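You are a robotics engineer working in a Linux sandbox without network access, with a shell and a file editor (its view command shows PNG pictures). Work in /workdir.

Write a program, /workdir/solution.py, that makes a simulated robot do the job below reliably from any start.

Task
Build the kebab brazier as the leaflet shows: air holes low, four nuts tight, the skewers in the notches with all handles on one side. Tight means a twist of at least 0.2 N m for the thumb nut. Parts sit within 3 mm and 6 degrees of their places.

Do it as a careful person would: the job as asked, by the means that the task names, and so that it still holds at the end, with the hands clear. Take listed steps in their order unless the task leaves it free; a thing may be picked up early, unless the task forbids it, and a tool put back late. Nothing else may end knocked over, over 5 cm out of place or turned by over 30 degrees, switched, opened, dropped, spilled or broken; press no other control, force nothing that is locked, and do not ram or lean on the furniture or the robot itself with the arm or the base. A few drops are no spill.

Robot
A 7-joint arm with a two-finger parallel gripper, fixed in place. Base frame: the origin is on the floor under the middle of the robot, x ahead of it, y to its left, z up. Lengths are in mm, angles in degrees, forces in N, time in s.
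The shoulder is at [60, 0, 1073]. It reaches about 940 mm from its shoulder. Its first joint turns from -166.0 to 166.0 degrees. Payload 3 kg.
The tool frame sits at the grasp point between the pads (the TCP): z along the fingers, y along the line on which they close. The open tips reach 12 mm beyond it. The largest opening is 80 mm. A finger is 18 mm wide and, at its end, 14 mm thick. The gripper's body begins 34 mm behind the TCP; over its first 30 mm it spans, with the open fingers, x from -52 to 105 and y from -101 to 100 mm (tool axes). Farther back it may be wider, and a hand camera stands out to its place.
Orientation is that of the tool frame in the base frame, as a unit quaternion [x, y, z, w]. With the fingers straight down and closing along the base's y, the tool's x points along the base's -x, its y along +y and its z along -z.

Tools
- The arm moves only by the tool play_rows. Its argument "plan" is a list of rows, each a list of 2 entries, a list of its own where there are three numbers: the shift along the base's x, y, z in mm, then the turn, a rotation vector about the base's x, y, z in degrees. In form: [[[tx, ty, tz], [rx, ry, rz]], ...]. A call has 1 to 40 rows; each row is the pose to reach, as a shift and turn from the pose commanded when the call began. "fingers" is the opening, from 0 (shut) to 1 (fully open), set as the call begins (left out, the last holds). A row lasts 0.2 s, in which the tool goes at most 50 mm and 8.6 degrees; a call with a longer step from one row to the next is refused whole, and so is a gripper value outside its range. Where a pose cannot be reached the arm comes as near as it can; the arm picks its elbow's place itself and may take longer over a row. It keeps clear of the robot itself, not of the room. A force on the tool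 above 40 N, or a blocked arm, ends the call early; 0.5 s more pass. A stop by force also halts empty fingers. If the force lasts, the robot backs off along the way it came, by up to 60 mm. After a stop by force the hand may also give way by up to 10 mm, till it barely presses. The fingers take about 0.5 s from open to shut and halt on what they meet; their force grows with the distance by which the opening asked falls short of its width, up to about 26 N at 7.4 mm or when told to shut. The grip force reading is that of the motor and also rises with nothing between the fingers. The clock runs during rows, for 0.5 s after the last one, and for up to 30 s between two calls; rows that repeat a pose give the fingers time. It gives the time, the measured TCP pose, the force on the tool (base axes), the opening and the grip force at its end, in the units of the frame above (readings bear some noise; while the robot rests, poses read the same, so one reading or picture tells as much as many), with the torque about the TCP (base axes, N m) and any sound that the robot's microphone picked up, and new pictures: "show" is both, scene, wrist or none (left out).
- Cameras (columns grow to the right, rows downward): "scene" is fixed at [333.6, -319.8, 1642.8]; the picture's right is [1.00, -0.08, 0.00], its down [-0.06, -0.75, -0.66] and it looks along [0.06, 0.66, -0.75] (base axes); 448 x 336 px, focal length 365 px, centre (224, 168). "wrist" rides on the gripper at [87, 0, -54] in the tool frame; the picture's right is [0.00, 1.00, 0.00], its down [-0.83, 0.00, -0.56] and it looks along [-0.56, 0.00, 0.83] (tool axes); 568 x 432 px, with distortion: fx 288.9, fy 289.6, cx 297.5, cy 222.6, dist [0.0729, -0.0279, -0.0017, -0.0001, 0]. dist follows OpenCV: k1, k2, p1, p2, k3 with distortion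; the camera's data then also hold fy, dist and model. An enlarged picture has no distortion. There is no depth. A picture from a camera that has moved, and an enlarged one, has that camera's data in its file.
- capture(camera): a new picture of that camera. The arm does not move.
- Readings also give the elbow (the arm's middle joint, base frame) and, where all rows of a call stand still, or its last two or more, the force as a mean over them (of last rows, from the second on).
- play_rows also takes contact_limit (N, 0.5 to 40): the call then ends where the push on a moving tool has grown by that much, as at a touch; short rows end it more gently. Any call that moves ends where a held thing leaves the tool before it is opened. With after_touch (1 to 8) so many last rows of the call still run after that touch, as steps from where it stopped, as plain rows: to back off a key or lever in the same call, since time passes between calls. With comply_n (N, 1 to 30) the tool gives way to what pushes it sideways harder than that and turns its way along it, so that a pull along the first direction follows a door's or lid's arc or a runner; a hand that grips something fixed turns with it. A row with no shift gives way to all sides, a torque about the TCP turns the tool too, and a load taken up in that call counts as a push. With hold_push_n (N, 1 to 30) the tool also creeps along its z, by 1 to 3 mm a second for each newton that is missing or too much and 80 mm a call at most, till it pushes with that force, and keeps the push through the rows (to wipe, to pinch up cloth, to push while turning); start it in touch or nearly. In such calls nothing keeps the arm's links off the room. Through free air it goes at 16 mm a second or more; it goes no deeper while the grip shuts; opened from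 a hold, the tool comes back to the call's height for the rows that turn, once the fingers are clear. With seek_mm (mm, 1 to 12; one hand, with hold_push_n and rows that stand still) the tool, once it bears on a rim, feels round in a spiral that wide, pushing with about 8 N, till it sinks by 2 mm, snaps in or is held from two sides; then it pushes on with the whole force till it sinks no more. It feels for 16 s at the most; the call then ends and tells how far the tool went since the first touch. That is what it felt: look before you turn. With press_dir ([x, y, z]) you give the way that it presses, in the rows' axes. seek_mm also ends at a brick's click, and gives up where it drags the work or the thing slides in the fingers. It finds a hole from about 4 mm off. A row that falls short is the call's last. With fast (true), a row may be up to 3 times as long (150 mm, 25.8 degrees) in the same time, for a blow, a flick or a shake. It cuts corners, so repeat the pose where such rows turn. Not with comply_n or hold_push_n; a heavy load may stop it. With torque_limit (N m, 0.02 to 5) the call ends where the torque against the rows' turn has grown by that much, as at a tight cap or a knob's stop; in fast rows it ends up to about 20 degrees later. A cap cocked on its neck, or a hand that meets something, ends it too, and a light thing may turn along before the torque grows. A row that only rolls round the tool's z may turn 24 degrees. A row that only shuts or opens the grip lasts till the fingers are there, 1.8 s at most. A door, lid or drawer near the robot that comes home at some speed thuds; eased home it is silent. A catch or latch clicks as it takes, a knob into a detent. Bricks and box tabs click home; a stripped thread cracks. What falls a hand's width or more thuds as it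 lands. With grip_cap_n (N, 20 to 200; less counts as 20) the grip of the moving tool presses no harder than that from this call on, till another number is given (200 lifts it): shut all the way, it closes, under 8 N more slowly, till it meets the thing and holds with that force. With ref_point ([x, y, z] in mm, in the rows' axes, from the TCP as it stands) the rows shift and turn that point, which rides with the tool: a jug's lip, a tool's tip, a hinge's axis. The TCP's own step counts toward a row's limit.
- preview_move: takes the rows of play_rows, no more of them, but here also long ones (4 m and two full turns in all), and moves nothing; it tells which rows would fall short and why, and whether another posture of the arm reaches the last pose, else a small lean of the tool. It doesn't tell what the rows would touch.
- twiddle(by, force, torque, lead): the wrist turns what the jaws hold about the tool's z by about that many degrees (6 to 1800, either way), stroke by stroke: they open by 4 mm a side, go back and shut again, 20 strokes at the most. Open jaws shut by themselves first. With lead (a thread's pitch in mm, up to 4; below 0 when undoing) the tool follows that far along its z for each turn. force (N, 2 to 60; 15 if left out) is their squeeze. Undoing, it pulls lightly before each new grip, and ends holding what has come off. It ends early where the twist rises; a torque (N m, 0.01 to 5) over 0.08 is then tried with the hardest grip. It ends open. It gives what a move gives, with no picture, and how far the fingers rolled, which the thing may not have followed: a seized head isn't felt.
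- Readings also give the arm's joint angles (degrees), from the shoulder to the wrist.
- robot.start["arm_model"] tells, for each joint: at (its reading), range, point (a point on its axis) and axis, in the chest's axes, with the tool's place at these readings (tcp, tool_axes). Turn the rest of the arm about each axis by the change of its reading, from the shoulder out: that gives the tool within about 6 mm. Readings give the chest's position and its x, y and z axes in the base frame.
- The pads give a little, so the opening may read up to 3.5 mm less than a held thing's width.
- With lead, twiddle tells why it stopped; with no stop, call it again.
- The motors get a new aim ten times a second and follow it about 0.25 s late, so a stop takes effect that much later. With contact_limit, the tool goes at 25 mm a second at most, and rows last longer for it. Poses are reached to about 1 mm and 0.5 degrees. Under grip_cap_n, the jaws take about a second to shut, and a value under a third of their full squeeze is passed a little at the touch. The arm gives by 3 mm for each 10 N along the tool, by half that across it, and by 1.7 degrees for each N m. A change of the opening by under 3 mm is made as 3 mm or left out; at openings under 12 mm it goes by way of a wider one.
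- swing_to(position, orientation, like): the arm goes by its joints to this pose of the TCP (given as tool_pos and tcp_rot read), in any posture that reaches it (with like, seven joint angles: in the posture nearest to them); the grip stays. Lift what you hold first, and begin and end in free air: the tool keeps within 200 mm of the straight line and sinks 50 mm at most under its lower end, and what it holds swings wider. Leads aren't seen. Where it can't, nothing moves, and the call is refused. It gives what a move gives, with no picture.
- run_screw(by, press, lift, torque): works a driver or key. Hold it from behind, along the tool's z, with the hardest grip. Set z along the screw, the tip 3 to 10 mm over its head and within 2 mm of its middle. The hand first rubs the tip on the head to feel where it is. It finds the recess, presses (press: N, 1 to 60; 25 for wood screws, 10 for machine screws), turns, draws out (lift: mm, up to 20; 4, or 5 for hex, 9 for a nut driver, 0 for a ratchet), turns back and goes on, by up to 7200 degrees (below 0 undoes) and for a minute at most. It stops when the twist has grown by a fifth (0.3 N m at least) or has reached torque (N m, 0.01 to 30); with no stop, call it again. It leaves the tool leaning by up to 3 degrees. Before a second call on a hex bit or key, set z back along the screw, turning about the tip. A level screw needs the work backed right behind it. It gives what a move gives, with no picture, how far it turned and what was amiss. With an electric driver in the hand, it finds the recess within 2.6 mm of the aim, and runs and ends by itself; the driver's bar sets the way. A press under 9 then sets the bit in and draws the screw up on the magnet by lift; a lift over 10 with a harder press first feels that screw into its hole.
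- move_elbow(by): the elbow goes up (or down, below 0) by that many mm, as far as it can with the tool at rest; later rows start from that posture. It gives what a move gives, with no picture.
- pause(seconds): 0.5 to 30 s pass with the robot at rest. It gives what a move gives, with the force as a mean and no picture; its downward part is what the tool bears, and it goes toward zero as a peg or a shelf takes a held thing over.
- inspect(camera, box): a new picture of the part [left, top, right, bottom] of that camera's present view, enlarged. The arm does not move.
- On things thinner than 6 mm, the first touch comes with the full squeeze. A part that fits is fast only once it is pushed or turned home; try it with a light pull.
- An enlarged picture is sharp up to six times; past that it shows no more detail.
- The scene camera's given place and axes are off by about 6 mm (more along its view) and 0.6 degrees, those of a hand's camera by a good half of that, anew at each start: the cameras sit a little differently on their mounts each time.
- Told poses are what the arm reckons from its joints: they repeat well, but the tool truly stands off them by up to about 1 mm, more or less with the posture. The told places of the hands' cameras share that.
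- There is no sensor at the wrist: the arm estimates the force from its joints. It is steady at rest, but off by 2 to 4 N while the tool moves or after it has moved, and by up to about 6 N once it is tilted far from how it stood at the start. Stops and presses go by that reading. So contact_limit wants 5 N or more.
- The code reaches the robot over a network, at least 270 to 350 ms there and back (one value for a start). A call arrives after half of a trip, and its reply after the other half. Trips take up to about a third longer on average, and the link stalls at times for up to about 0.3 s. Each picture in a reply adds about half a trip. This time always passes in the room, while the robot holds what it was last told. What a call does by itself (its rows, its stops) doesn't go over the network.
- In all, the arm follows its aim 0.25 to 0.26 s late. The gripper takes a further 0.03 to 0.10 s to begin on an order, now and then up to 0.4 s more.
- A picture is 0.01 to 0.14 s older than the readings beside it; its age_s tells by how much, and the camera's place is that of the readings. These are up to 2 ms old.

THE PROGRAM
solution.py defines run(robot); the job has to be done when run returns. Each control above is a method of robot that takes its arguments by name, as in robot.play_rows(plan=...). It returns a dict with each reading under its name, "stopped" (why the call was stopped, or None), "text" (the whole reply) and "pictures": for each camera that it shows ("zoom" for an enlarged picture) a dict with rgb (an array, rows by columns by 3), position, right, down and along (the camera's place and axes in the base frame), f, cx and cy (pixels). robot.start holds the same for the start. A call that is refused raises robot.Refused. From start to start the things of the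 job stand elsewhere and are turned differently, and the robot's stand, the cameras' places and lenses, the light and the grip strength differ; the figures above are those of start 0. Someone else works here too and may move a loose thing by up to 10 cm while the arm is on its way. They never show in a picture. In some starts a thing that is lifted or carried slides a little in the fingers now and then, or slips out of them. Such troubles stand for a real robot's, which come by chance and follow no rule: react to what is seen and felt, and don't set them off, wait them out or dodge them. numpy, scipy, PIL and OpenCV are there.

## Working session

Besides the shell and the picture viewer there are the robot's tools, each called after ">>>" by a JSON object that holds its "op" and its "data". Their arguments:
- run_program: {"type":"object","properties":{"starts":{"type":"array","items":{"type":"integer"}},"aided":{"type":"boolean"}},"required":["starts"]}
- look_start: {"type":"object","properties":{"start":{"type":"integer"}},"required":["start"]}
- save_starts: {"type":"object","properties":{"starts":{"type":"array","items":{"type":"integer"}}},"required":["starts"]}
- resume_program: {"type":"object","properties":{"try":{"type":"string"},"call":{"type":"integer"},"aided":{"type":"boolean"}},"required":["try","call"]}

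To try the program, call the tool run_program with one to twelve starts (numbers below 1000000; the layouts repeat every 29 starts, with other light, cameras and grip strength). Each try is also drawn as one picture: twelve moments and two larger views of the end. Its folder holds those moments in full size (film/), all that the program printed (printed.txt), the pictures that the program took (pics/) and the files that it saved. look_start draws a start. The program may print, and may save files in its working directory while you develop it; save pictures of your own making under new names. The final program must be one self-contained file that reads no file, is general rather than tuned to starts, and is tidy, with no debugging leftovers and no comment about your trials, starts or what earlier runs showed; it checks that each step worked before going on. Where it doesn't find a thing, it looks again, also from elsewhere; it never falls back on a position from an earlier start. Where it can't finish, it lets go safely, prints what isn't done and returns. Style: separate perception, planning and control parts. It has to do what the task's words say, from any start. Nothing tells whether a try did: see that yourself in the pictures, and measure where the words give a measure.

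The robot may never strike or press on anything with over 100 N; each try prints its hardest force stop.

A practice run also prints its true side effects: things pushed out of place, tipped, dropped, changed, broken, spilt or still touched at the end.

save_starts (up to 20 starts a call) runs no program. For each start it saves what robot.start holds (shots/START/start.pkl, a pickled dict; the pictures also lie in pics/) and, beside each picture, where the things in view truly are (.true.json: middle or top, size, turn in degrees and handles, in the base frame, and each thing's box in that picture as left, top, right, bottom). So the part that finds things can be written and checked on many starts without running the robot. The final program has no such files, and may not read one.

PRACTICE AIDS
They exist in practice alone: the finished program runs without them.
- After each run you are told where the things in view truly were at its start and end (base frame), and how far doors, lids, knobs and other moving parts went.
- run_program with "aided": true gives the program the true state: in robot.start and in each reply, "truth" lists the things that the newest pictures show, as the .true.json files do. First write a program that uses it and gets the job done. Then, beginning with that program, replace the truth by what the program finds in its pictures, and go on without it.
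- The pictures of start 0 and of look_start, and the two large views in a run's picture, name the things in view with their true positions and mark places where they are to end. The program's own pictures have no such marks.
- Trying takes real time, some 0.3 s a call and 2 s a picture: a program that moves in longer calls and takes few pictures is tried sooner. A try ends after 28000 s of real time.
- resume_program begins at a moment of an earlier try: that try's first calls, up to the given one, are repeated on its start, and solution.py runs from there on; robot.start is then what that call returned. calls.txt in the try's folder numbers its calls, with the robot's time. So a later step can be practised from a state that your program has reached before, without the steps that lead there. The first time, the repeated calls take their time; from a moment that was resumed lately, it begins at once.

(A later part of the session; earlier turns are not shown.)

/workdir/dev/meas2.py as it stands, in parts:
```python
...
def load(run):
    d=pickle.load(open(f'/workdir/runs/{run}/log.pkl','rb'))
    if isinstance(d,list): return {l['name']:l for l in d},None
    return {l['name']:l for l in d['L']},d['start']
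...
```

View /workdir/tmp/a.png

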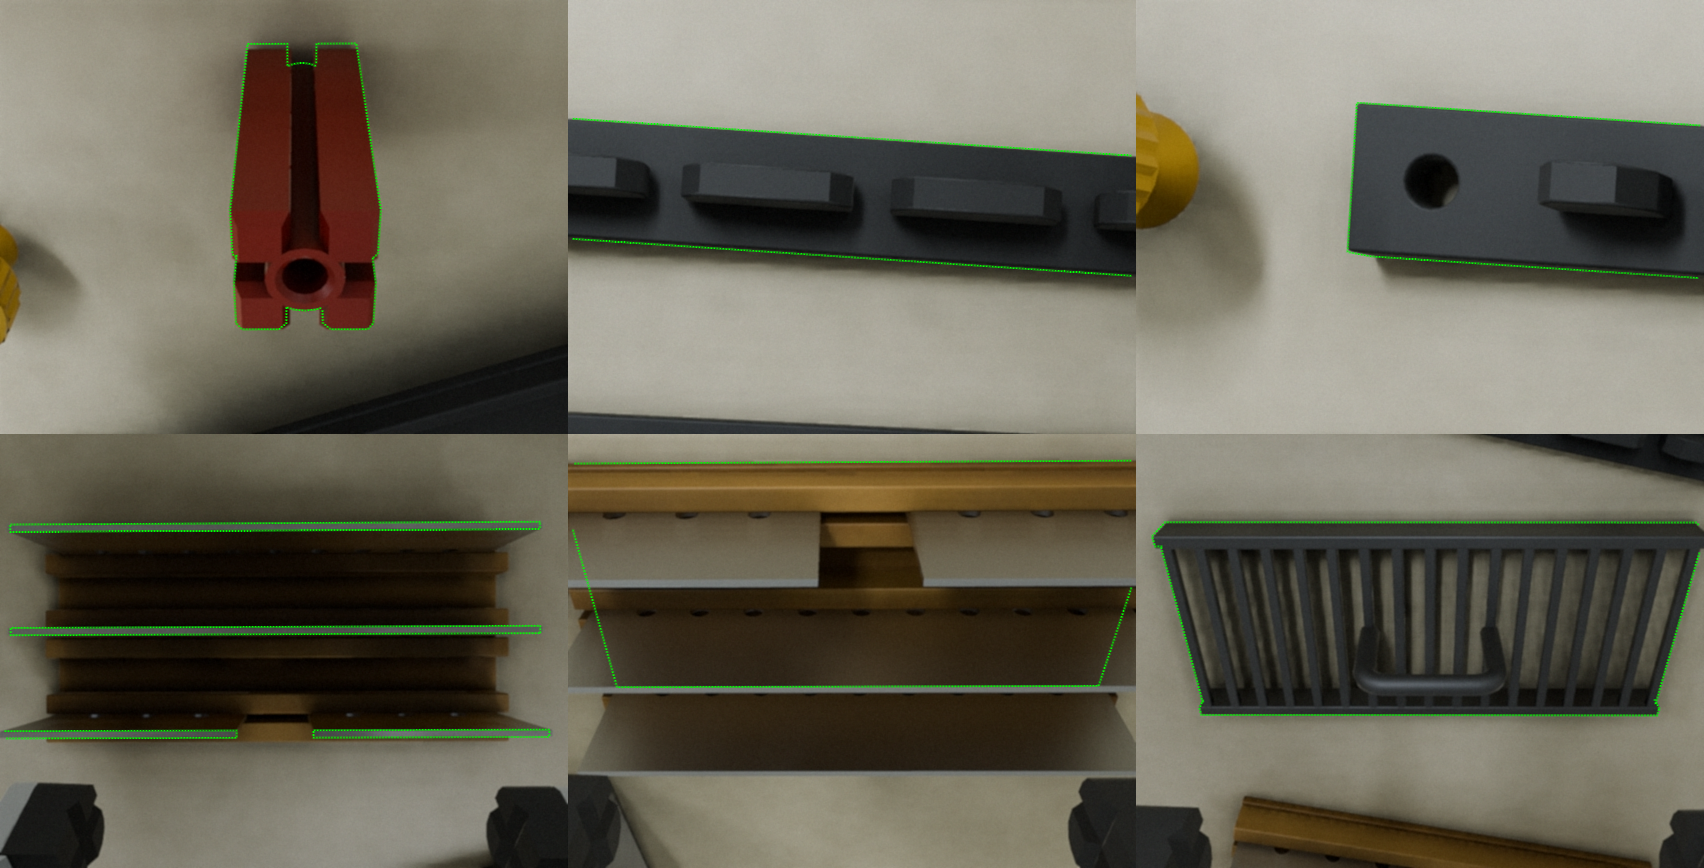

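```bash
cd /workdir; ls -la . src dev tmp runs; cat dev/build.py
```

```text
.:
total 64
drwxr-xr-x  9 agent agent  4096 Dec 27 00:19 .
drwxr-xr-x 22 root  root   4096 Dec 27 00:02 ..
drwxr-xr-x  2 agent agent  4096 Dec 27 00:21 dev
drwxr-xr-x  2 agent agent  4096 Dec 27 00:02 pics
drwxr-xr-x 16 agent agent  4096 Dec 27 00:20 runs
drwxr-xr-x 22 agent agent  4096 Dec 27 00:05 shots
-rw-r--r--  1 agent agent 21273 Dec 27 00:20 solution.py
drwxr-xr-x  2 agent agent  4096 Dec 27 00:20 src
drwxr-xr-x  3 agent agent  4096 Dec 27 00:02 start0
drwxr-xr-x  2 agent agent  4096 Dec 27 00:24 tmp

dev:
total 52
drwxr-xr-x 2 agent agent  4096 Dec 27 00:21 .
drwxr-xr-x 9 agent agent  4096 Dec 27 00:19 ..
-rw-r--r-- 1 agent agent   376 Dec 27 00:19 build.py
-rw-r--r-- 1 agent agent 20238 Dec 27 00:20 core.py
-rw-r--r-- 1 agent agent  2611 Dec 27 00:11 lib0.py
-rw-r--r-- 1 agent agent  5021 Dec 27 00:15 meas.py
-rw-r--r-- 1 agent agent  3376 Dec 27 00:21 meas2.py
-rw-r--r-- 1 agent agent  1033 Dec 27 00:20 tail_survey.py

runs:
total 64
drwxr-xr-x 16 agent agent 4096 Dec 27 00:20 .
drwxr-xr-x  9 agent agent 4096 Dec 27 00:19 ..
drwxr-xr-x  3 agent agent 4096 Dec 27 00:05 002_start1
drwxr-xr-x  4 agent agent 4096 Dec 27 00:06 003_start0
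drwxr-xr-x  4 agent agent 4096 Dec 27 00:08 004_start0
drwxr-xr-x  4 agent agent 4096 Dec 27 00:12 005_start0
drwxr-xr-x  4 agent agent 4096 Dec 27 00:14 006_start0
drwxr-xr-x  4 agent agent 4096 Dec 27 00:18 007_start0
drwxr-xr-x  4 agent agent 4096 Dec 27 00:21 008_start0
drwxr-xr-x  4 agent agent 4096 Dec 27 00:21 008_start1
drwxr-xr-x  4 agent agent 4096 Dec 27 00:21 008_start10
drwxr-xr-x  4 agent agent 4096 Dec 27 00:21 008_start14
drwxr-xr-x  4 agent agent 4096 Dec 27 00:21 008_start15
drwxr-xr-x  4 agent agent 4096 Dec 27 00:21 008_start2
drwxr-xr-x  4 agent agent 4096 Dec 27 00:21 008_start5
drwxr-xr-x  4 agent agent 4096 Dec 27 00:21 008_start7

src:
total 36
drwxr-xr-x 2 agent agent  4096 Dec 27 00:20 .
drwxr-xr-x 9 agent agent  4096 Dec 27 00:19 ..
-rw-r--r-- 1 agent agent   284 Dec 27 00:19 00_head.py
-rw-r--r-- 1 agent agent  2949 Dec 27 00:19 10_geometry.py
-rw-r--r-- 1 agent agent 11291 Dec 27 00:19 30_camera.py
-rw-r--r-- 1 agent agent  3429 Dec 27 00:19 50_kinematics.py
-rw-r--r-- 1 agent agent  2277 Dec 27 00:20 70_arm.py

tmp:
total 3348
drwxr-xr-x 2 agent agent    4096 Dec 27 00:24 .
drwxr-xr-x 9 agent agent    4096 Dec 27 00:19 ..
-rw-r--r-- 1 agent agent    2554 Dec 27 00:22 HE.pkl
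-rw-r--r-- 1 agent agent    2588 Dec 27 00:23 HE2.pkl
-rw-r--r-- 1 agent agent 1737936 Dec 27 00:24 a.png
-rw-r--r-- 1 agent agent 1627540 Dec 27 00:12 b.png
-rw-r--r-- 1 agent agent     176 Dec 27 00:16 he0.npy
-rw-r--r-- 1 agent agent     728 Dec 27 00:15 m1.py
-rw-r--r-- 1 agent agent    1266 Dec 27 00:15 m2.py
-rw-r--r-- 1 agent agent    1621 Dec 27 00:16 m3.py
-rw-r--r-- 1 agent agent    1692 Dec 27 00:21 m4.py
-rw-r--r-- 1 agent agent    2684 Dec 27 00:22 m5.py
-rw-r--r-- 1 agent agent    3729 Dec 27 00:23 m6.py
-rw-r--r-- 1 agent agent    3781 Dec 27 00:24 m7.py
-rw-r--r-- 1 agent agent     588 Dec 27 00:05 mont.py
-rw-r--r-- 1 agent agent     536 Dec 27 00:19 t1.py
import sys,glob
parts=[open(f).read().strip('\n') for f in sorted(glob.glob('/workdir/src/*.py'))]
core='\n\n\n'.join(parts)+'\n'
open('/workdir/dev/core.py','w').write(core)
tail=''.join('\n\n'+open(f).read() for f in sys.argv[1:])
open('/workdir/solution.py','w').write(core+tail)
compile(core+tail,'solution.py','exec')
print('built',len((core+tail).splitlines()),'lines')
```

```bash
cd /workdir; cat src/00_head.py src/10_geometry.py src/30_camera.py
```

```text
"""Builds the kebab brazier of the leaflet. Lengths are in mm, angles in degrees, forces in N."""

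from collections import namedtuple
from itertools import product

import cv2
import numpy as np
from scipy.ndimage import gaussian_filter1d
from scipy.spatial.transform import Rotation
# ----------------------------------------------------------------------------
# Geometry: poses are 4 x 4 matrices, solids are lists of convex vertex sets
# ----------------------------------------------------------------------------

UP = np.array([0.0, 0.0, 1.0])


def pose(position=(0, 0, 0), rotation=None):
    result = np.eye(4)
    result[:3, 3] = position
    if rotation is not None:
        result[:3, :3] = rotation
    return result


def shift(x=0.0, y=0.0, z=0.0):
    return pose((x, y, z))


def turn(x=0.0, y=0.0, z=0.0):
    """The pose of a rotation vector in degrees."""
    return pose(rotation=cv2.Rodrigues(np.radians([x, y, z]))[0])


def level_pose(x, y, z, yaw):
    return shift(x, y, z) @ turn(z=yaw)


def nudge(step):
    """The pose of a six-vector: shift in mm, then rotation vector in degrees."""
    return shift(*step[:3]) @ turn(*step[3:6])


def inverse(frame):
    return pose(-frame[:3, :3].T @ frame[:3, 3], frame[:3, :3].T)


def transform(frame, points):
    return np.asarray(points, float) @ frame[:3, :3].T + frame[:3, 3]


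def rotation_between(start, end):
    """Rotation vector in degrees, base axes, that takes one pose's axes to the other's."""
    return Rotation.from_matrix(end[:3, :3] @ start[:3, :3].T).as_rotvec(degrees=True)


def distance(first, second):
    return float(np.linalg.norm(first[:3, 3] - second[:3, 3]))


def angle(first, second):
    return float(np.linalg.norm(rotation_between(first, second)))


def blend(start, end, share):
    rotation = turn(*(rotation_between(start, end) * share))[:3, :3] @ start[:3, :3]
    return pose(start[:3, 3] + (end[:3, 3] - start[:3, 3]) * share, rotation)


def bearing(vector):
    return float(np.degrees(np.arctan2(vector[1], vector[0])))


def yaw_of(frame):
    return bearing(frame[:3, 0])


def tilt_of(frame):
    return float(np.degrees(np.arccos(np.clip(frame[2, 2], -1, 1))))


def heading(degrees):
    return np.array([np.cos(np.radians(degrees)), np.sin(np.radians(degrees)), 0.0])


def wrap(degrees, period=360.0):
    return (degrees + period / 2) % period - period / 2


def unit(vector):
    return vector / (np.linalg.norm(vector, axis=-1, keepdims=True) + 1e-12)


def downward(position, yaw, pitch=0.0, roll=0.0):
    """Tool pose with the fingers down and the camera toward yaw; pitch raises the camera."""
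    return level_pose(*position, yaw) @ turn(x=180) @ turn(x=roll) @ turn(y=pitch)


def box(xs, ys, zs):
    return np.array([(x, y, z) for x in xs for y in ys for z in zs], float)


def lathe(*rings, centre=(0, 0), sides=24):
    """A convex solid of revolution about z, from (radius, z) rings."""
    angles = np.arange(sides) * 2 * np.pi / sides
    return np.vstack([np.c_[centre[0] + radius * np.cos(angles), centre[1] + radius * np.sin(angles),
                            np.full(sides, z)] for radius, z in rings])


def placed(frame, solid):
    return [transform(frame, piece) for piece in solid]
# ----------------------------------------------------------------------------
# Perception: cameras and the fit of a known solid to its outline in pictures
# ----------------------------------------------------------------------------

class Lens:
    """Projection between a camera's frame and its pixels."""

    FIELD = 1.45

    def __init__(self, picture):
        self.focal = np.array([picture["f"], picture.get("fy", picture["f"])], float)
        self.centre = np.array([picture["cx"], picture["cy"]], float) - 0.5
        self.distortion = np.array(picture.get("dist", np.zeros(5)), float)
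        self.size = np.array(picture["rgb"].shape[1::-1])

    def project(self, points):
        flat = points[..., :2] / np.maximum(points[..., 2:], 1e-3)
        x, y = flat[..., 0], flat[..., 1]
        k1, k2, p1, p2, k3 = self.distortion
        square = np.minimum(x * x + y * y, self.FIELD ** 2)
        radial = 1 + square * (k1 + square * (k2 + square * k3))
        xy = np.clip(x * y, -2, 2)
        bent = np.stack([x * radial + 2 * p1 * xy + p2 * (square + 2 * np.minimum(x * x, 4)),
                         y * radial + p1 * (square + 2 * np.minimum(y * y, 4)) + 2 * p2 * xy], -1)
        return bent * self.focal + self.centre

    def rays(self, pixels):
        matrix = np.array([[self.focal[0], 0, self.centre[0]], [0, self.focal[1], self.centre[1]], [0, 0, 1]])
        flat = cv2.undistortPoints(np.array(pixels, float).reshape(-1, 1, 2), matrix, self.distortion)
        return np.c_[flat.reshape(-1, 2), np.ones(len(flat))]

    def inside(self, pixels, margin=0.0):
        return np.all((pixels >= margin) & (pixels <= self.size - 1 - margin), axis=-1)


def told_camera_pose(picture):
    left, _, right = np.linalg.svd(np.array([picture["right"], picture["down"], picture["along"]], float).T)
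    return pose(picture["position"], left @ right)


class View:
    """A white-balanced picture with its camera's pose and the solids that hide parts of it."""

    def __init__(self, picture, correction=np.eye(4), balance=np.ones(3), tool=None, blockers=()):
        self.lens = Lens(picture)
        self.rgb = picture["rgb"].astype(np.float32) * np.float32(balance)
        self.told = told_camera_pose(picture)
        self.pose = self.told @ correction
        self.tool = tool
        self.blockers = list(blockers)
        self.cues = {}

    @property
    def position(self):
        return self.pose[:3, 3]

    def cue(self, colour):
        if colour not in self.cues:
            self.cues[colour] = colour(cv2.GaussianBlur(self.rgb, (0, 0), 0.7)).astype(np.float32)
        return self.cues[colour]

    def project(self, points):
        return self.lens.project(transform(inverse(self.pose), points))

    def at_height(self, pixels, height):
        rays = self.lens.rays(pixels) @ self.pose[:3, :3].T
        return self.position + rays * ((height - self.position[2]) / np.minimum(rays[:, 2], -1e-3))[:, None]

    def pixel_size(self, point):
        return float(np.linalg.norm(point - self.position) / self.lens.focal[0])

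    def mask(self, solid, grow=0):
        """The pixels that a solid covers."""
        image = np.zeros(self.rgb.shape[:2], np.uint8)
        for piece in placed(inverse(self.pose), solid):
            corners = rim(piece)
            if corners is not None:
                share = np.linspace(0, 1, 12, endpoint=False)[None, :, None]
                line = corners[:, None] * (1 - share) + np.roll(corners, -1, 0)[:, None] * share
                pixels = np.clip(self.lens.project(line.reshape(-1, 3)), -20000, 20000)
                cv2.fillPoly(image, [np.round(pixels).astype(np.int32)], 1)
        if grow:
            image = cv2.dilate(image, np.ones((2 * grow + 1,) * 2, np.uint8))
        return image > 0

    def unblocked(self):
        if "free" not in self.cues:
            self.cues["free"] = ~self.mask(self.blockers, 2)
        return self.cues["free"]


def rim(piece, near=8.0):
    """The corners, in order, of the outline of a convex piece that is given in a camera's frame."""
    ahead, behind = piece[piece[:, 2] >= near], piece[piece[:, 2] < near]
    if len(ahead) and len(behind):
        share = (ahead[:, None, 2:] - near) / (ahead[:, None, 2:] - behind[None, :, 2:])
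        ahead = np.vstack([ahead, (ahead[:, None] * (1 - share) + behind[None] * share).reshape(-1, 3)])
    if len(ahead) < 3:
        return None
    order = cv2.convexHull((1000 * ahead[:, :2] / ahead[:, 2:]).astype(np.float32), returnPoints=False)[:, 0]
    return ahead[order] if len(order) > 2 else None


def outline(view, solid, frame, spacing):
    """Points of a solid's visible outline (in its own frame), their pixels and outward normals."""
    to_camera = inverse(view.pose) @ frame
    focal = view.lens.focal[0]
    rims = [corners for corners in map(rim, placed(to_camera, solid)) if corners is not None]
    if not rims:
        return np.zeros((0, 3)), np.zeros((0, 2)), np.zeros((0, 2))
    flats = [corners[:, :2] / corners[:, 2:] * focal for corners in rims]
    points, ahead, owner = [], [], []
    for index, (corners, flat) in enumerate(zip(rims, flats)):
        lengths = np.linalg.norm(np.roll(flat, -1, 0) - flat, axis=1)
        run = np.r_[0, np.cumsum(lengths)]
        marks = np.arange(min(spacing, run[-1]) / 2, run[-1], spacing)
        first = np.searchsorted(run, marks) - 1
        start, end = corners[first], np.roll(corners, -1, 0)[first]
        share = ((marks - run[first]) / lengths[first])[:, None]
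        share = share / end[:, 2:] / (share / end[:, 2:] + (1 - share) / start[:, 2:])
        points.append(start + (end - start) * share)
        ahead.append(points[-1] + unit(end - start) * 0.05)
        owner.append(np.full(len(marks), index))
    points, ahead, owner = np.vstack(points), np.vstack(ahead), np.concatenate(owner)
    pixels = view.lens.project(points)
    keep = view.lens.inside(pixels, 4)
    points, ahead, owner, pixels = points[keep], ahead[keep], owner[keep], pixels[keep]
    along = unit(view.lens.project(ahead) - pixels)
    normals = np.c_[along[:, 1], -along[:, 0]]
    probes = points[:, :2] / points[:, 2:] * focal + 2.5 * normals
    keep = view.unblocked()[tuple(np.round(pixels[:, ::-1]).astype(int).T)]
    for index, flat in enumerate(flats):
        edges = np.roll(flat, -1, 0) - flat
        outward = np.c_[edges[:, 1], -edges[:, 0]]
        keep &= (owner == index) | np.any(probes @ outward.T > np.sum(flat * outward, 1), axis=1)
    return transform(inverse(to_camera), points[keep]), pixels[keep], normals[keep]


def sample(image, pixels):
    pixels = pixels.astype(np.float32)
    return cv2.remap(image, pixels[..., 0], pixels[..., 1], cv2.INTER_LINEAR, borderMode=cv2.BORDER_REPLICATE)


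def find_edges(view, colour, pixels, normals, reach):
    """How far along each normal the colour ends, in pixels; NaN where no edge shows."""
    if not len(pixels):
        return np.zeros(0)
    steps = np.arange(-np.ceil(reach) - 4, np.ceil(reach) + 4.1, 0.5)
    lines = pixels[:, None] + normals[:, None] * steps[None, :, None]
    drop = -6.5 * gaussian_filter1d(sample(view.cue(colour), lines), 2.0, axis=1, order=1)
    usable = sample(view.unblocked().astype(np.uint8), lines) > 0
    usable &= view.lens.inside(lines, 1) & (np.abs(steps) <= reach)
    peaks = usable & (drop >= np.roll(drop, 1, 1)) & (drop >= np.roll(drop, -1, 1))
    merit = np.where(peaks, drop, 0) * (1 - 0.4 * np.abs(steps) / reach)
    best = np.clip(merit.argmax(1), 8, len(steps) - 9)
    rows = np.arange(len(best))[:, None]
    found = merit.max(1) > 0.12

    # Colour ratios are not linear in the blur, so the edge itself is placed by plain intensity.
    window = sample(view.rgb, lines)[rows, best[:, None] + np.arange(-8, 9)]
    contrast = unit(window[:, 2:5].mean(1) - window[:, 12:15].mean(1))
    slope = -gaussian_filter1d(np.einsum("nsc,nc->ns", window, contrast), 1.4, axis=1, order=1)
    peak = slope[:, 5:12].argmax(1) + 5
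    before, at, after = slope[rows, peak[:, None] + np.arange(-1, 2)].T
    fraction = np.clip(0.5 * (before - after) / np.minimum(before - 2 * at + after, -1e-6), -1, 1)
    return np.where(found, steps[best] + 0.5 * (peak - 8 + fraction), np.nan)


Feature = namedtuple("Feature", "solid colour")
Edges = namedtuple("Edges", "points pixels normals")
Fit = namedtuple("Fit", "pose support count")


def match_outline(view, features, frame, reach, spacing=4.0):
    """The edges near the expected outlines, and the number of outline points that were tried."""
    matches, tried = [], 0
    for feature in features:
        points, pixels, normals = outline(view, feature.solid, frame, spacing)
        offsets = find_edges(view, feature.colour, pixels, normals, reach)
        good = np.isfinite(offsets)
        matches.append((points[good], (pixels + normals * offsets[:, None])[good], normals[good]))
        tried += len(points)
    return Edges(*map(np.vstack, zip(*matches))), tried


def edge_errors(lens, to_camera, edges):
    return np.sum((lens.project(transform(to_camera, edges.points)) - edges.pixels) * edges.normals, axis=1)


def robust_solve(errors, start, spread, scale, rounds=4):
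    """Gauss-Newton with outliers weighted down and a prior of that spread about zero."""
    values = np.array(start, float)
    prior = 1.0 / np.asarray(spread, float) ** 2
    for _ in range(rounds):
        error = errors(values)
        jacobian = np.stack([(errors(values + 0.01 * axis) - error) / 0.01 for axis in np.eye(len(values))], 1)
        weighted = jacobian.T / (1 + (error / scale) ** 2) ** 2 / max(scale, 1.0) ** 2
        values -= np.linalg.solve(weighted @ jacobian + np.diag(prior), weighted @ error + prior * values)
    return values


def fit_pose(views, features, guess, spread, search, pivot=np.eye(4)):
    """Refine a solid's pose from its outlines.

    spread is the expected error of the guess along and about the axes of pivot (a frame on the
    solid), 0 where it is exact. search is how far off, in mm, the outline may lie at first.
    """
    spread = np.asarray(spread, float)
    free = spread > 0

    def moved(values):
        step = np.zeros(6)
        step[free] = values
        return guess @ pivot @ nudge(step) @ inverse(pivot)

    cameras = [inverse(view.pose) for view in views]
    grain = [view.pixel_size(transform(guess, pivot[:3, 3])) for view in views]
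    values = np.zeros(free.sum())
    finest = min(grain)
    for reach in np.geomspace(max(search / finest, 3.0), 2.5, 3 + int(np.log2(1 + search / finest))):
        matches = [match_outline(view, features, moved(values), max(reach * finest / size, 2.5))
                   for view, size in zip(views, grain)]
        if sum(len(edges.points) for edges, _ in matches) < 6:
            return Fit(guess, 0.0, 0)

        def errors(trial):
            frame = moved(trial)
            return np.concatenate([edge_errors(view.lens, camera @ frame, edges)
                                   for view, camera, (edges, _) in zip(views, cameras, matches)])

        values = robust_solve(errors, values, spread[free], max(0.55 * reach, 0.8))
    count = int(np.sum(np.abs(errors(values)) < max(1.2, 0.25 / finest)))
    return Fit(moved(values), count / sum(tried for _, tried in matches), count)
```

```bash
cd /workdir; cat src/50_kinematics.py src/70_arm.py dev/tail_survey.py; cat tmp/m5.py; cat dev/meas2.py
```

```text
# ----------------------------------------------------------------------------
# Planning: the arm's kinematics
# ----------------------------------------------------------------------------

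class Kinematics:
    """Forward and inverse kinematics, with the elbow kept up."""

    STRETCH_MARGIN = 4.0
    JOINT_MARGIN = np.array([10.0, 8.0, 10.0, 6.0, 10.0, 8.0, 14.0])

    def __init__(self, start):
        model = start["arm_model"]
        chest = pose(start["chest position"], np.array(start["chest axes"], float).T)
        self.rest = np.array(model["at"], float)
        self.limits = np.array(model["range"], float)
        self.points = transform(chest, model["point"])
        self.axes = unit(np.array(model["axis"], float) @ chest[:3, :3].T)
        self.tool = chest @ pose(model["tcp"], Rotation.from_matrix(np.array(model["tool_axes"]).T).as_matrix())
        self.shoulder = self.points[1]
        self.span = np.linalg.norm(self.points[3] - self.points[1]) + np.linalg.norm(self.points[5] - self.points[3])
        wrist = transform(inverse(self.tool), self.points[5])
        self.wrist_back, self.wrist_aside = -wrist[2], np.hypot(wrist[0], wrist[1])

    def chain(self, joints):
        """The tool's pose and each joint's point and axis."""
        frame, points, axes = np.eye(4), [], []
        for point, axis, change in zip(self.points, self.axes, joints - self.rest):
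            points.append(frame[:3, :3] @ point + frame[:3, 3])
            axes.append(frame[:3, :3] @ axis)
            link = turn(*(axis * change))
            link[:3, 3] = point - link[:3, :3] @ point
            frame = frame @ link
        return frame @ self.tool, np.array(points), np.array(axes)

    def forward(self, joints):
        return self.chain(joints)[0]

    def slack(self, tool):
        """How many mm of the arm's length are to spare at a pose."""
        shoulder = transform(inverse(tool), self.shoulder)
        aside = np.hypot(shoulder[0], shoulder[1]) - self.wrist_aside
        return self.span - self.STRETCH_MARGIN - np.hypot(aside, shoulder[2] + self.wrist_back)

    def azimuth(self, point):
        return bearing(point - self.shoulder)

    def radius(self, point):
        return float(np.linalg.norm((point - self.shoulder)[:2]))

    def solve(self, tool):
        """Joint angles for a pose, or None if it is out of reach or too near a joint's end."""
        if self.slack(tool) < 0:
            return None
        azimuth = self.azimuth(transform(tool, (0, 0, -self.wrist_back)))
        middle = self.limits[6].mean()
        roll = middle + wrap(azimuth - bearing(np.cross(UP, tool[:3, 1])) + 180 - middle)
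        joints = np.array([azimuth, 25.0, 0.0, 105.0, 0.0, 55.0, roll])
        for _ in range(40):
            frame, points, axes = self.chain(joints)
            error = np.r_[tool[:3, 3] - frame[:3, 3], 5 * rotation_between(frame, tool), -joints[2]]
            if np.linalg.norm(error[:6]) < 0.3:
                inside = np.minimum(joints - self.limits[:, 0], self.limits[:, 1] - joints)
                return joints if np.all(inside > self.JOINT_MARGIN) else None
            jacobian = np.vstack([np.radians(np.cross(axes, frame[:3, 3] - points)).T, 5 * axes.T, np.eye(7)[2]])
            step = np.linalg.solve(jacobian.T @ jacobian + 0.002 * np.eye(7), jacobian.T @ error)
            joints = joints + step * min(1.0, 25 / np.abs(step).max())
        return None
# ----------------------------------------------------------------------------
# Control: the arm and the gripper
# ----------------------------------------------------------------------------

class Setback(Exception):
    """A step did not work out; the hand is free to try again."""


class Arm:
    """Moves to absolute poses and keeps the latest readings."""

    FULL_OPENING = 80.0
    ROW_TIME = 0.2

    def __init__(self, robot):
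        self.robot = robot
        self.kinematics = Kinematics(robot.start)
        self.read(robot.start)
        self.aim = self.pose.copy()

    def read(self, reply):
        self.pose = pose(reply["tool_pos"], Rotation.from_quat(reply["tcp_rot"]).as_matrix())
        self.joints = np.array(reply["joint angles"], float)
        self.opening = reply["opening"]
        self.force = np.array(reply.get("mean force", reply["wrist_force"]), float)
        self.stopped = reply.get("stopped")
        self.text = reply["text"]

    def swing(self, tool):
        joints = self.kinematics.solve(tool)
        self.read(self.robot.swing_to(position=tool[:3, 3].tolist(),
                                      orientation=Rotation.from_matrix(tool[:3, :3]).as_quat().tolist(),
                                      like=joints.tolist()))
        self.aim = tool.copy()
        self.rest()

    def rest(self, seconds=0.5):
        self.read(self.robot.pause(seconds=seconds))

    def play(self, poses, **options):
        plan = [[(row[:3, 3] - self.aim[:3, 3]).tolist(), rotation_between(self.aim, row).tolist()] for row in poses]
        self.read(self.robot.play_rows(plan=plan, **options))
        self.aim = self.pose.copy() if self.stopped else poses[-1].copy()

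    def slide(self, tool, speed=120.0, **options):
        """Go straight to a pose, easing in and out."""
        rows = max(distance(self.aim, tool) / (speed * self.ROW_TIME), angle(self.aim, tool) / 5.0, 1.0)
        rows = min(int(np.ceil(rows)), 38)
        shares = 0.5 - 0.5 * np.cos(np.pi * np.arange(1, rows + 1) / rows)
        self.play([blend(self.aim, tool, share) for share in shares] + [tool], **options)

    def set_opening(self, width, **options):
        self.play([self.aim] * 4, fingers=float(np.clip(width / self.FULL_OPENING, 0, 1)), **options)
def run(robot):
    import pickle
    arm = Arm(robot); L=[]
    def shot(name,box=None):
        pic=robot.capture(camera='wrist')['pictures']['wrist'] if box is None else robot.inspect(camera='wrist',box=box)['pictures']['zoom']
        L.append(dict(name=name,pic=pic,tool=arm.pose.copy(),opening=arm.opening,q=arm.joints))
    T=robot.start['truth']
    az=np.mean([arm.kinematics.azimuth(np.array(t['centre'])) for t in T if t['name'] in('coal grate',)])-24
    for k,d in enumerate((0,25,50,-25,-50)):
        p=arm.kinematics.shoulder+heading(az+d)*600
        arm.swing(downward(p,az+d+180,17)); shot('sv%d'%k)
        if d in(25,-25): shot('svz%d'%k,[120,90,475,360])
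    p=arm.kinematics.shoulder+heading(az)*620; p[2]=990
    for k,y in enumerate((90,180,270,350)):
        arm.swing(downward(p+heading(az+y)*30,az+y,10)); shot('cal%d'%k)
        if k==1:
            shot('padL',[105,285,235,385]); shot('padR',[370,285,500,385])
    pickle.dump(dict(L=L,start={k:v for k,v in robot.start.items()}),open('log.pkl','wb'))
import sys; sys.path.insert(0,'/workdir/dev')
from meas2 import *
ims=[];HE0=pickle.load(open('/workdir/tmp/HE.pkl','rb'));HE={}
def post(): return [np.vstack([box((-11,11),(-11,11),(0,59)),box((-10,10),(-10,10),(62,))])]
def post4(): return [np.vstack([box((2.5,11),(2.5,11),(0,59)),box((3.5,10),(3.5,10),(62,))])*[a,b,1] for a in(-1,1) for b in(-1,1)]+[lathe((6,0),(6,61))]
R=[]
for s in (0,1,2,5,7,10,14,15):
    D,st=load(f'008_start{s}')
    names=['sv0','sv1','sv3','cal0','cal1','cal2','cal3']
    vs=[View(D[n]['pic']) for n in names]
    he,mount,b0=HE0[s]
    pic=dict(D['sv0']['pic']); pic['rgb']=np.max([D[n]['pic']['rgb']*(150/np.median(D[n]['pic']['rgb'])) for n in names+['sv2','sv4']],0)
    pv=View(pic); tool=pv.told@inverse(mount); o=D['sv0']['opening']/2
    m=(pv.rgb.mean(2)<85).astype(np.uint8); m[:250]=0; n,lab,stt,cen=cv2.connectedComponentsWithStats(m); k=1+np.argsort(-stt[1:,4])[:2]; cen=cen[k]; cen=cen[np.argsort(cen[:,0])]
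    rays=pv.lens.rays(cen); C=transform(inverse(mount),[(0,-o-4.5,4.5),(0,o+4.5,4.5)]); dep=2*(o+4.5)/(rays[1,0]-rays[0,0]); t0=C.mean(0)-(rays*dep).mean(0)
    posts=[t for t in st['truth'] if t['name']=='corner post']
    N=len(vs)
    def setup(x):
        for i,v in enumerate(vs): v.pose=v.told@inverse(mount)@nudge(x[32+6*i:38+6*i])@mount@nudge(x[8:14])
        pv.pose=pv.told@nudge(x[8:14])
    base=lambda x:placed(level_pose(x[0],x[1],x[2],x[3]),[box((-x[4]/2,x[4]/2),(-x[5]/2,x[5]/2),(-x[6],0))])
    pad=lambda x:placed(tool,[np.vstack([box((-x[18],x[18]),(sg*(o+x[17]),sg*(o+x[14])),(x[15],x[16]))]) for sg in(-1,1)])
    pv.blockers=placed(tool,[box((-10,10),(-o-3,o+3),(-5,13))]); pv.pose=pv.told@nudge(np.r_[t0,0,0,0]); pv.unblocked()
    items=[(v,dark,base) for v in vs]+[(pv,dark,pad)]
    x0=np.r_[b0[0],b0[1],763,b0[3],260.5,141,10,0,t0,0,0,0,9,-3.5,11,0,9,0,np.ravel([(*t['centre'][:2],t['yaw']) for t in posts]),np.zeros(6*N)]
    sp=np.r_[20,20,20,10,3,3,2,1,5,5,5,.5,.5,.5,.5,.5,.01,1,.01,1,[1.5]*12,[.5,.5,.5,.06,.06,.06]*N]
    x=gfit(items,x0,sp,setup,rngs=(12,6,3),step=4,quiet=True)
    for j in range(4):
        for v in vs:
            u=v.project(np.array(posts[j]['centre']))
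            if 30<u[0]<540 and 30<u[1]<280: items.append((v,red,lambda x,j=j:placed(level_pose(x[20+3*j],x[21+3*j],740,x[22+3*j]),post4())))
    sp[16]=1
    x=gfit(items,x,sp,setup,rngs=(8,6,3,2.5),step=4,quiet=True)
    print(s,x[:7],x[8:14],x[14:17],'t0',t0,'postd',(x[20:32]-x0[20:32]).reshape(4,3).mean(0)); HE[s]=(x[8:14],mount,x[:4]); R.append(x[:20])
    if s in(0,5,7): ims+= [draw(pv,pad(x),3)[850:1250,300:1400]]
print(np.mean(R,0),np.std(R,0))
grid(ims,1)
pickle.dump(HE,open('/workdir/tmp/HE2.pkl','wb'))
import sys,pickle,json; sys.path.insert(0,'/workdir/dev')
from core import *
np.set_printoptions(suppress=True,precision=2,linewidth=220)
def load(run):
    d=pickle.load(open(f'/workdir/runs/{run}/log.pkl','rb'))
    if isinstance(d,list): return {l['name']:l for l in d},None
    return {l['name']:l for l in d['L']},d['start']
def dark(rgb): return -np.log(rgb.mean(2)+8)/1.4
def light(rgb): return -dark(rgb)
def red(rgb): return 2*(rgb[...,0]-rgb[...,1])/(rgb[...,0]+rgb[...,1]+12)
def gold(rgb): return 1.5*(rgb[...,1]-rgb[...,2])/(rgb[...,1]+rgb[...,2]+12)
def warm(rgb): return 1.8*(rgb[...,0]-rgb[...,2])/(rgb[...,0]+rgb[...,2]+12)
def cold(rgb): return -warm(rgb)
def samples(v,prims,step):
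    hs=[];out=[]
    for P in prims:
        Q=transform(inverse(v.pose),P); n=(Q[:,:2]/Q[:,2:]*v.lens.focal[0]).astype(np.float32); h=cv2.convexHull(n,returnPoints=False)[:,0]; hs.append((n,h,Q[:,2]))
    for k,(n,h,z) in enumerate(hs):
        if z.min()<5: continue
        for a,b in zip(h,np.roll(h,-1)):
            L=np.linalg.norm(n[a]-n[b]); m=min(int(L/step+.6),400)
            for t in (np.arange(m)+.5)/max(m,1):
                q=n[a]*(1-t)+n[b]*t
                if any(j!=k and cv2.pointPolygonTest(n2[h2],(float(q[0]),float(q[1])),True)>-2 for j,(n2,h2,_) in enumerate(hs)): continue
                out.append((k,a,b,t/z[b]/(t/z[b]+(1-t)/z[a])))
    return out
def pts(prims,S):
    off=np.r_[0,np.cumsum([len(p) for p in prims])]; A=np.vstack(prims); S=np.array(S); k=off[S[:,0].astype(int)]
    return A[k+S[:,1].astype(int)]*(1-S[:,3:])+A[k+S[:,2].astype(int)]*S[:,3:]
def gfit(items,x0,spread,setup=None,rngs=(12,6,3,2.5),step=4,quiet=False):
    """items: (view, colour, model(x)->prims)"""
    x0=np.array(x0,float); d=np.zeros(len(x0))
    for rng in rngs:
        if setup: setup(x0+d)
        M=[]
        for v,col,model in items:
            pr=model(x0+d); S=samples(v,pr,step)
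            if not S: M.append(None); continue
            u=v.project(pts(pr,S)); t=unit(v.project(pts(pr,[(k,a,b,t+.005) for k,a,b,t in S]))-u); n=np.c_[t[:,1],-t[:,0]]
            ok=v.lens.inside(u,4); o=np.full(len(u),np.nan)
            if ok.any(): o[ok]=find_edges(v,col,u[ok],n[ok],rng*(1 if v.lens.focal[0]>400 or rng<4 else .5))
            g=np.isfinite(o)
            M.append(([s for s,k in zip(S,g) if k],(u+n*o[:,None])[g],n[g]) if g.any() else None)
        def res(d):
            if setup: setup(x0+d)
            return np.concatenate([((v.project(pts(model(x0+d),m[0]))-m[1])*m[2]).sum(1) for (v,col,model),m in zip(items,M) if m])
        d=robust_solve(res,d,spread,max(.55*rng,.8),3)
    r=res(d)
    if not quiet: print('n',[len(m[0]) if m else 0 for m in M],'mad %.3f'%np.median(np.abs(r)))
    return x0+d
def draw(v,prims,sc=1,col=(0,255,0),img=None):
    if img is None: img=cv2.resize(np.clip(v.rgb[...,::-1],0,255).astype(np.uint8),None,fx=sc,fy=sc,interpolation=cv2.INTER_CUBIC).copy()
    _,px,_=outline(v,prims,np.eye(4),3/sc)
    for p in (px+.5)*sc-.5: cv2.circle(img,tuple(int(round(c*16)) for c in p),6,col,-1,cv2.LINE_AA,4)
    return img
def grid(ims,cols,out='/workdir/tmp/a.png'):
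    h=max(i.shape[0] for i in ims);w=max(i.shape[1] for i in ims); M=np.zeros(((len(ims)+cols-1)//cols*h,cols*w,3),np.uint8)
    for k,i in enumerate(ims): M[k//cols*h:k//cols*h+i.shape[0],k%cols*w:k%cols*w+i.shape[1]]=i
    cv2.imwrite(out,M)
```

View /workdir/start0/pics/000_scene.png

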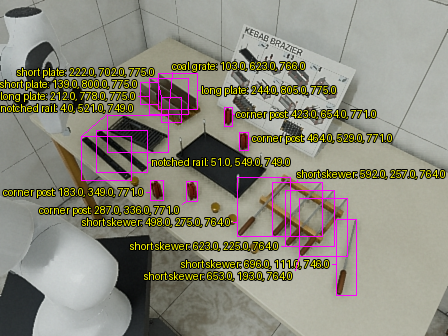

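```bash
cd /workdir; ls runs/006_start0 runs/004_start0 runs/005_start0 runs/006_start0/pics; python3 -c "
import json
for t in json.load(open('shots/0/pics/000_scene.true.json')): print(t)
" | head -40; ls shots/0/pics; python3 -c "
import pickle
s=pickle.load(open('shots/0/start.pkl','rb')); print(s.keys()); print(s['arm_model']); print(s['text'])"
```

```text
runs/004_start0:
base_a.png
calls.txt
film
film.png
grate_a.png
grate_b.png
grate_c.png
hand0.png
hand1.png
log.pkl
over.png
pics
post_a.png
post_b.png
post_c.png
post_d.png
printed.txt
rail_a.png
rail_b.png
rail_c.png
rail_d.png
skew_a.png
skew_b.png
solution.py

runs/005_start0:
cal0.png
cal1.png
cal2.png
cal3.png
cal4.png
cal5.png
cal6.png
cal7.png
cal8.png
cal8_0.png
cal8_1.png
cal8_2.png
cal8_3.png
calls.txt
film
film.png
hand2.png
hand3.png
leaf_a.png
log.pkl
nut_a.png
nut_b.png
nut_c.png
out.txt
pics
plate_a.png
plate_b.png
plate_c.png
plate_d.png
plate_e.png
printed.txt
rod_a.png
rod_b.png
rod_c.png
rod_d.png
solution.py

runs/006_start0:
calls.txt
film
film.png
fing0.png
fing0z.png
fing100.png
fing25.png
fing50.png
leaf_a.png
leaf_b.png
leaf_c.png
log.pkl
out.txt
pics
printed.txt
rl_a.png
rl_b.png
sk_a.png
sk_b.png
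sk_c.png
sk_d.png
sk_e.png
sk_f.png
solution.py

runs/006_start0/pics:
000_scene.json
000_scene.png
000_wrist.json
000_wrist.png
004_wrist.json
004_wrist.png
005_wrist.json
005_wrist.png
008_wrist.json
008_wrist.png
009_zoom.json
009_zoom.png
011_wrist.json
011_wrist.png
014_wrist.json
014_wrist.png
015_zoom.json
015_zoom.png
018_wrist.json
018_wrist.png
019_zoom.json
019_zoom.png
021_wrist.json
021_wrist.png
022_zoom.json
022_zoom.png
025_wrist.json
025_wrist.png
029_wrist.json
029_wrist.png
030_zoom.json
030_zoom.png
034_wrist.json
034_wrist.png
036_wrist.json
036_wrist.png
039_wrist.json
039_wrist.png
041_wrist.json
041_wrist.png
042_zoom.json
042_zoom.png
time_s
things
000_scene.json
000_scene.png
000_scene.true.json
000_wrist.json
000_wrist.png
000_wrist.true.json
dict_keys(['stopped', 'text', 'clock', 'tool_pos', 'tcp_rot', 'wrist_force', 'torque', 'opening', 'gripper_force', 'joint angles', 'elbow', 'chest position', 'chest axes', 'pictures', 'arm_model'])
{'at': [52.97, -21.84, 46.12, 145.37, 19.9, 51.85, 84.29], 'range': [[-164.0, 164.0], [-99.0, 99.0], [-164.0, 164.0], [6.0, 174.0], [-164.0, 164.0], [-33.0, 179.0], [-209.0, 119.0]], 'point': [[60.0, 0.0, 0.0], [60.0, 0.0, 0.0], [-10.8, -93.8, 293.3], [-26.3, -15.7, 314.6], [-19.8, 335.4, 138.6], [-19.8, 335.4, 138.6], [-11.1, 423.1, 31.7]], 'axis': [[0.0, 0.0, 1.0], [-0.7983, 0.6023, 0.0], [-0.2241, -0.297, 0.9282], [-0.9563, -0.1166, -0.2681], [0.0776, 0.783, -0.6172], [-0.9952, 0.0984, -0.0003], [0.0004, 0.0006, -1.0]], 'slides': [False, False, False, False, False, False, False], 'tcp': [-11.0, 423.1, -68.3], 'tool_axes': [[-1.0, -0.0011, -0.0004], [-0.0011, 1.0, 0.0006], [0.0004, 0.0006, -1.0]]}
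clock: 0.0
tool_pos: [-11.0, 423.2, 1004.7]
tcp_rot: [-0.001, 1.0, 0.0, 0.0]
wrist_force: [0.0, 0.0, 0.0]
torque: [0.0, 0.0, 0.0]
opening: 79.9
gripper_force: 0.0
joint angles: [53.0, -21.8, 46.1, 145.4, 19.9, 51.9, 84.3]
elbow: [-25.9, -16.1, 1387.9]
chest position: [0.0, 0.1, 1073.0]
chest axes: [[1.0, 0.0, 0.0], [0.0, 1.0, 0.0], [0.0, 0.0, 1.0]]
```

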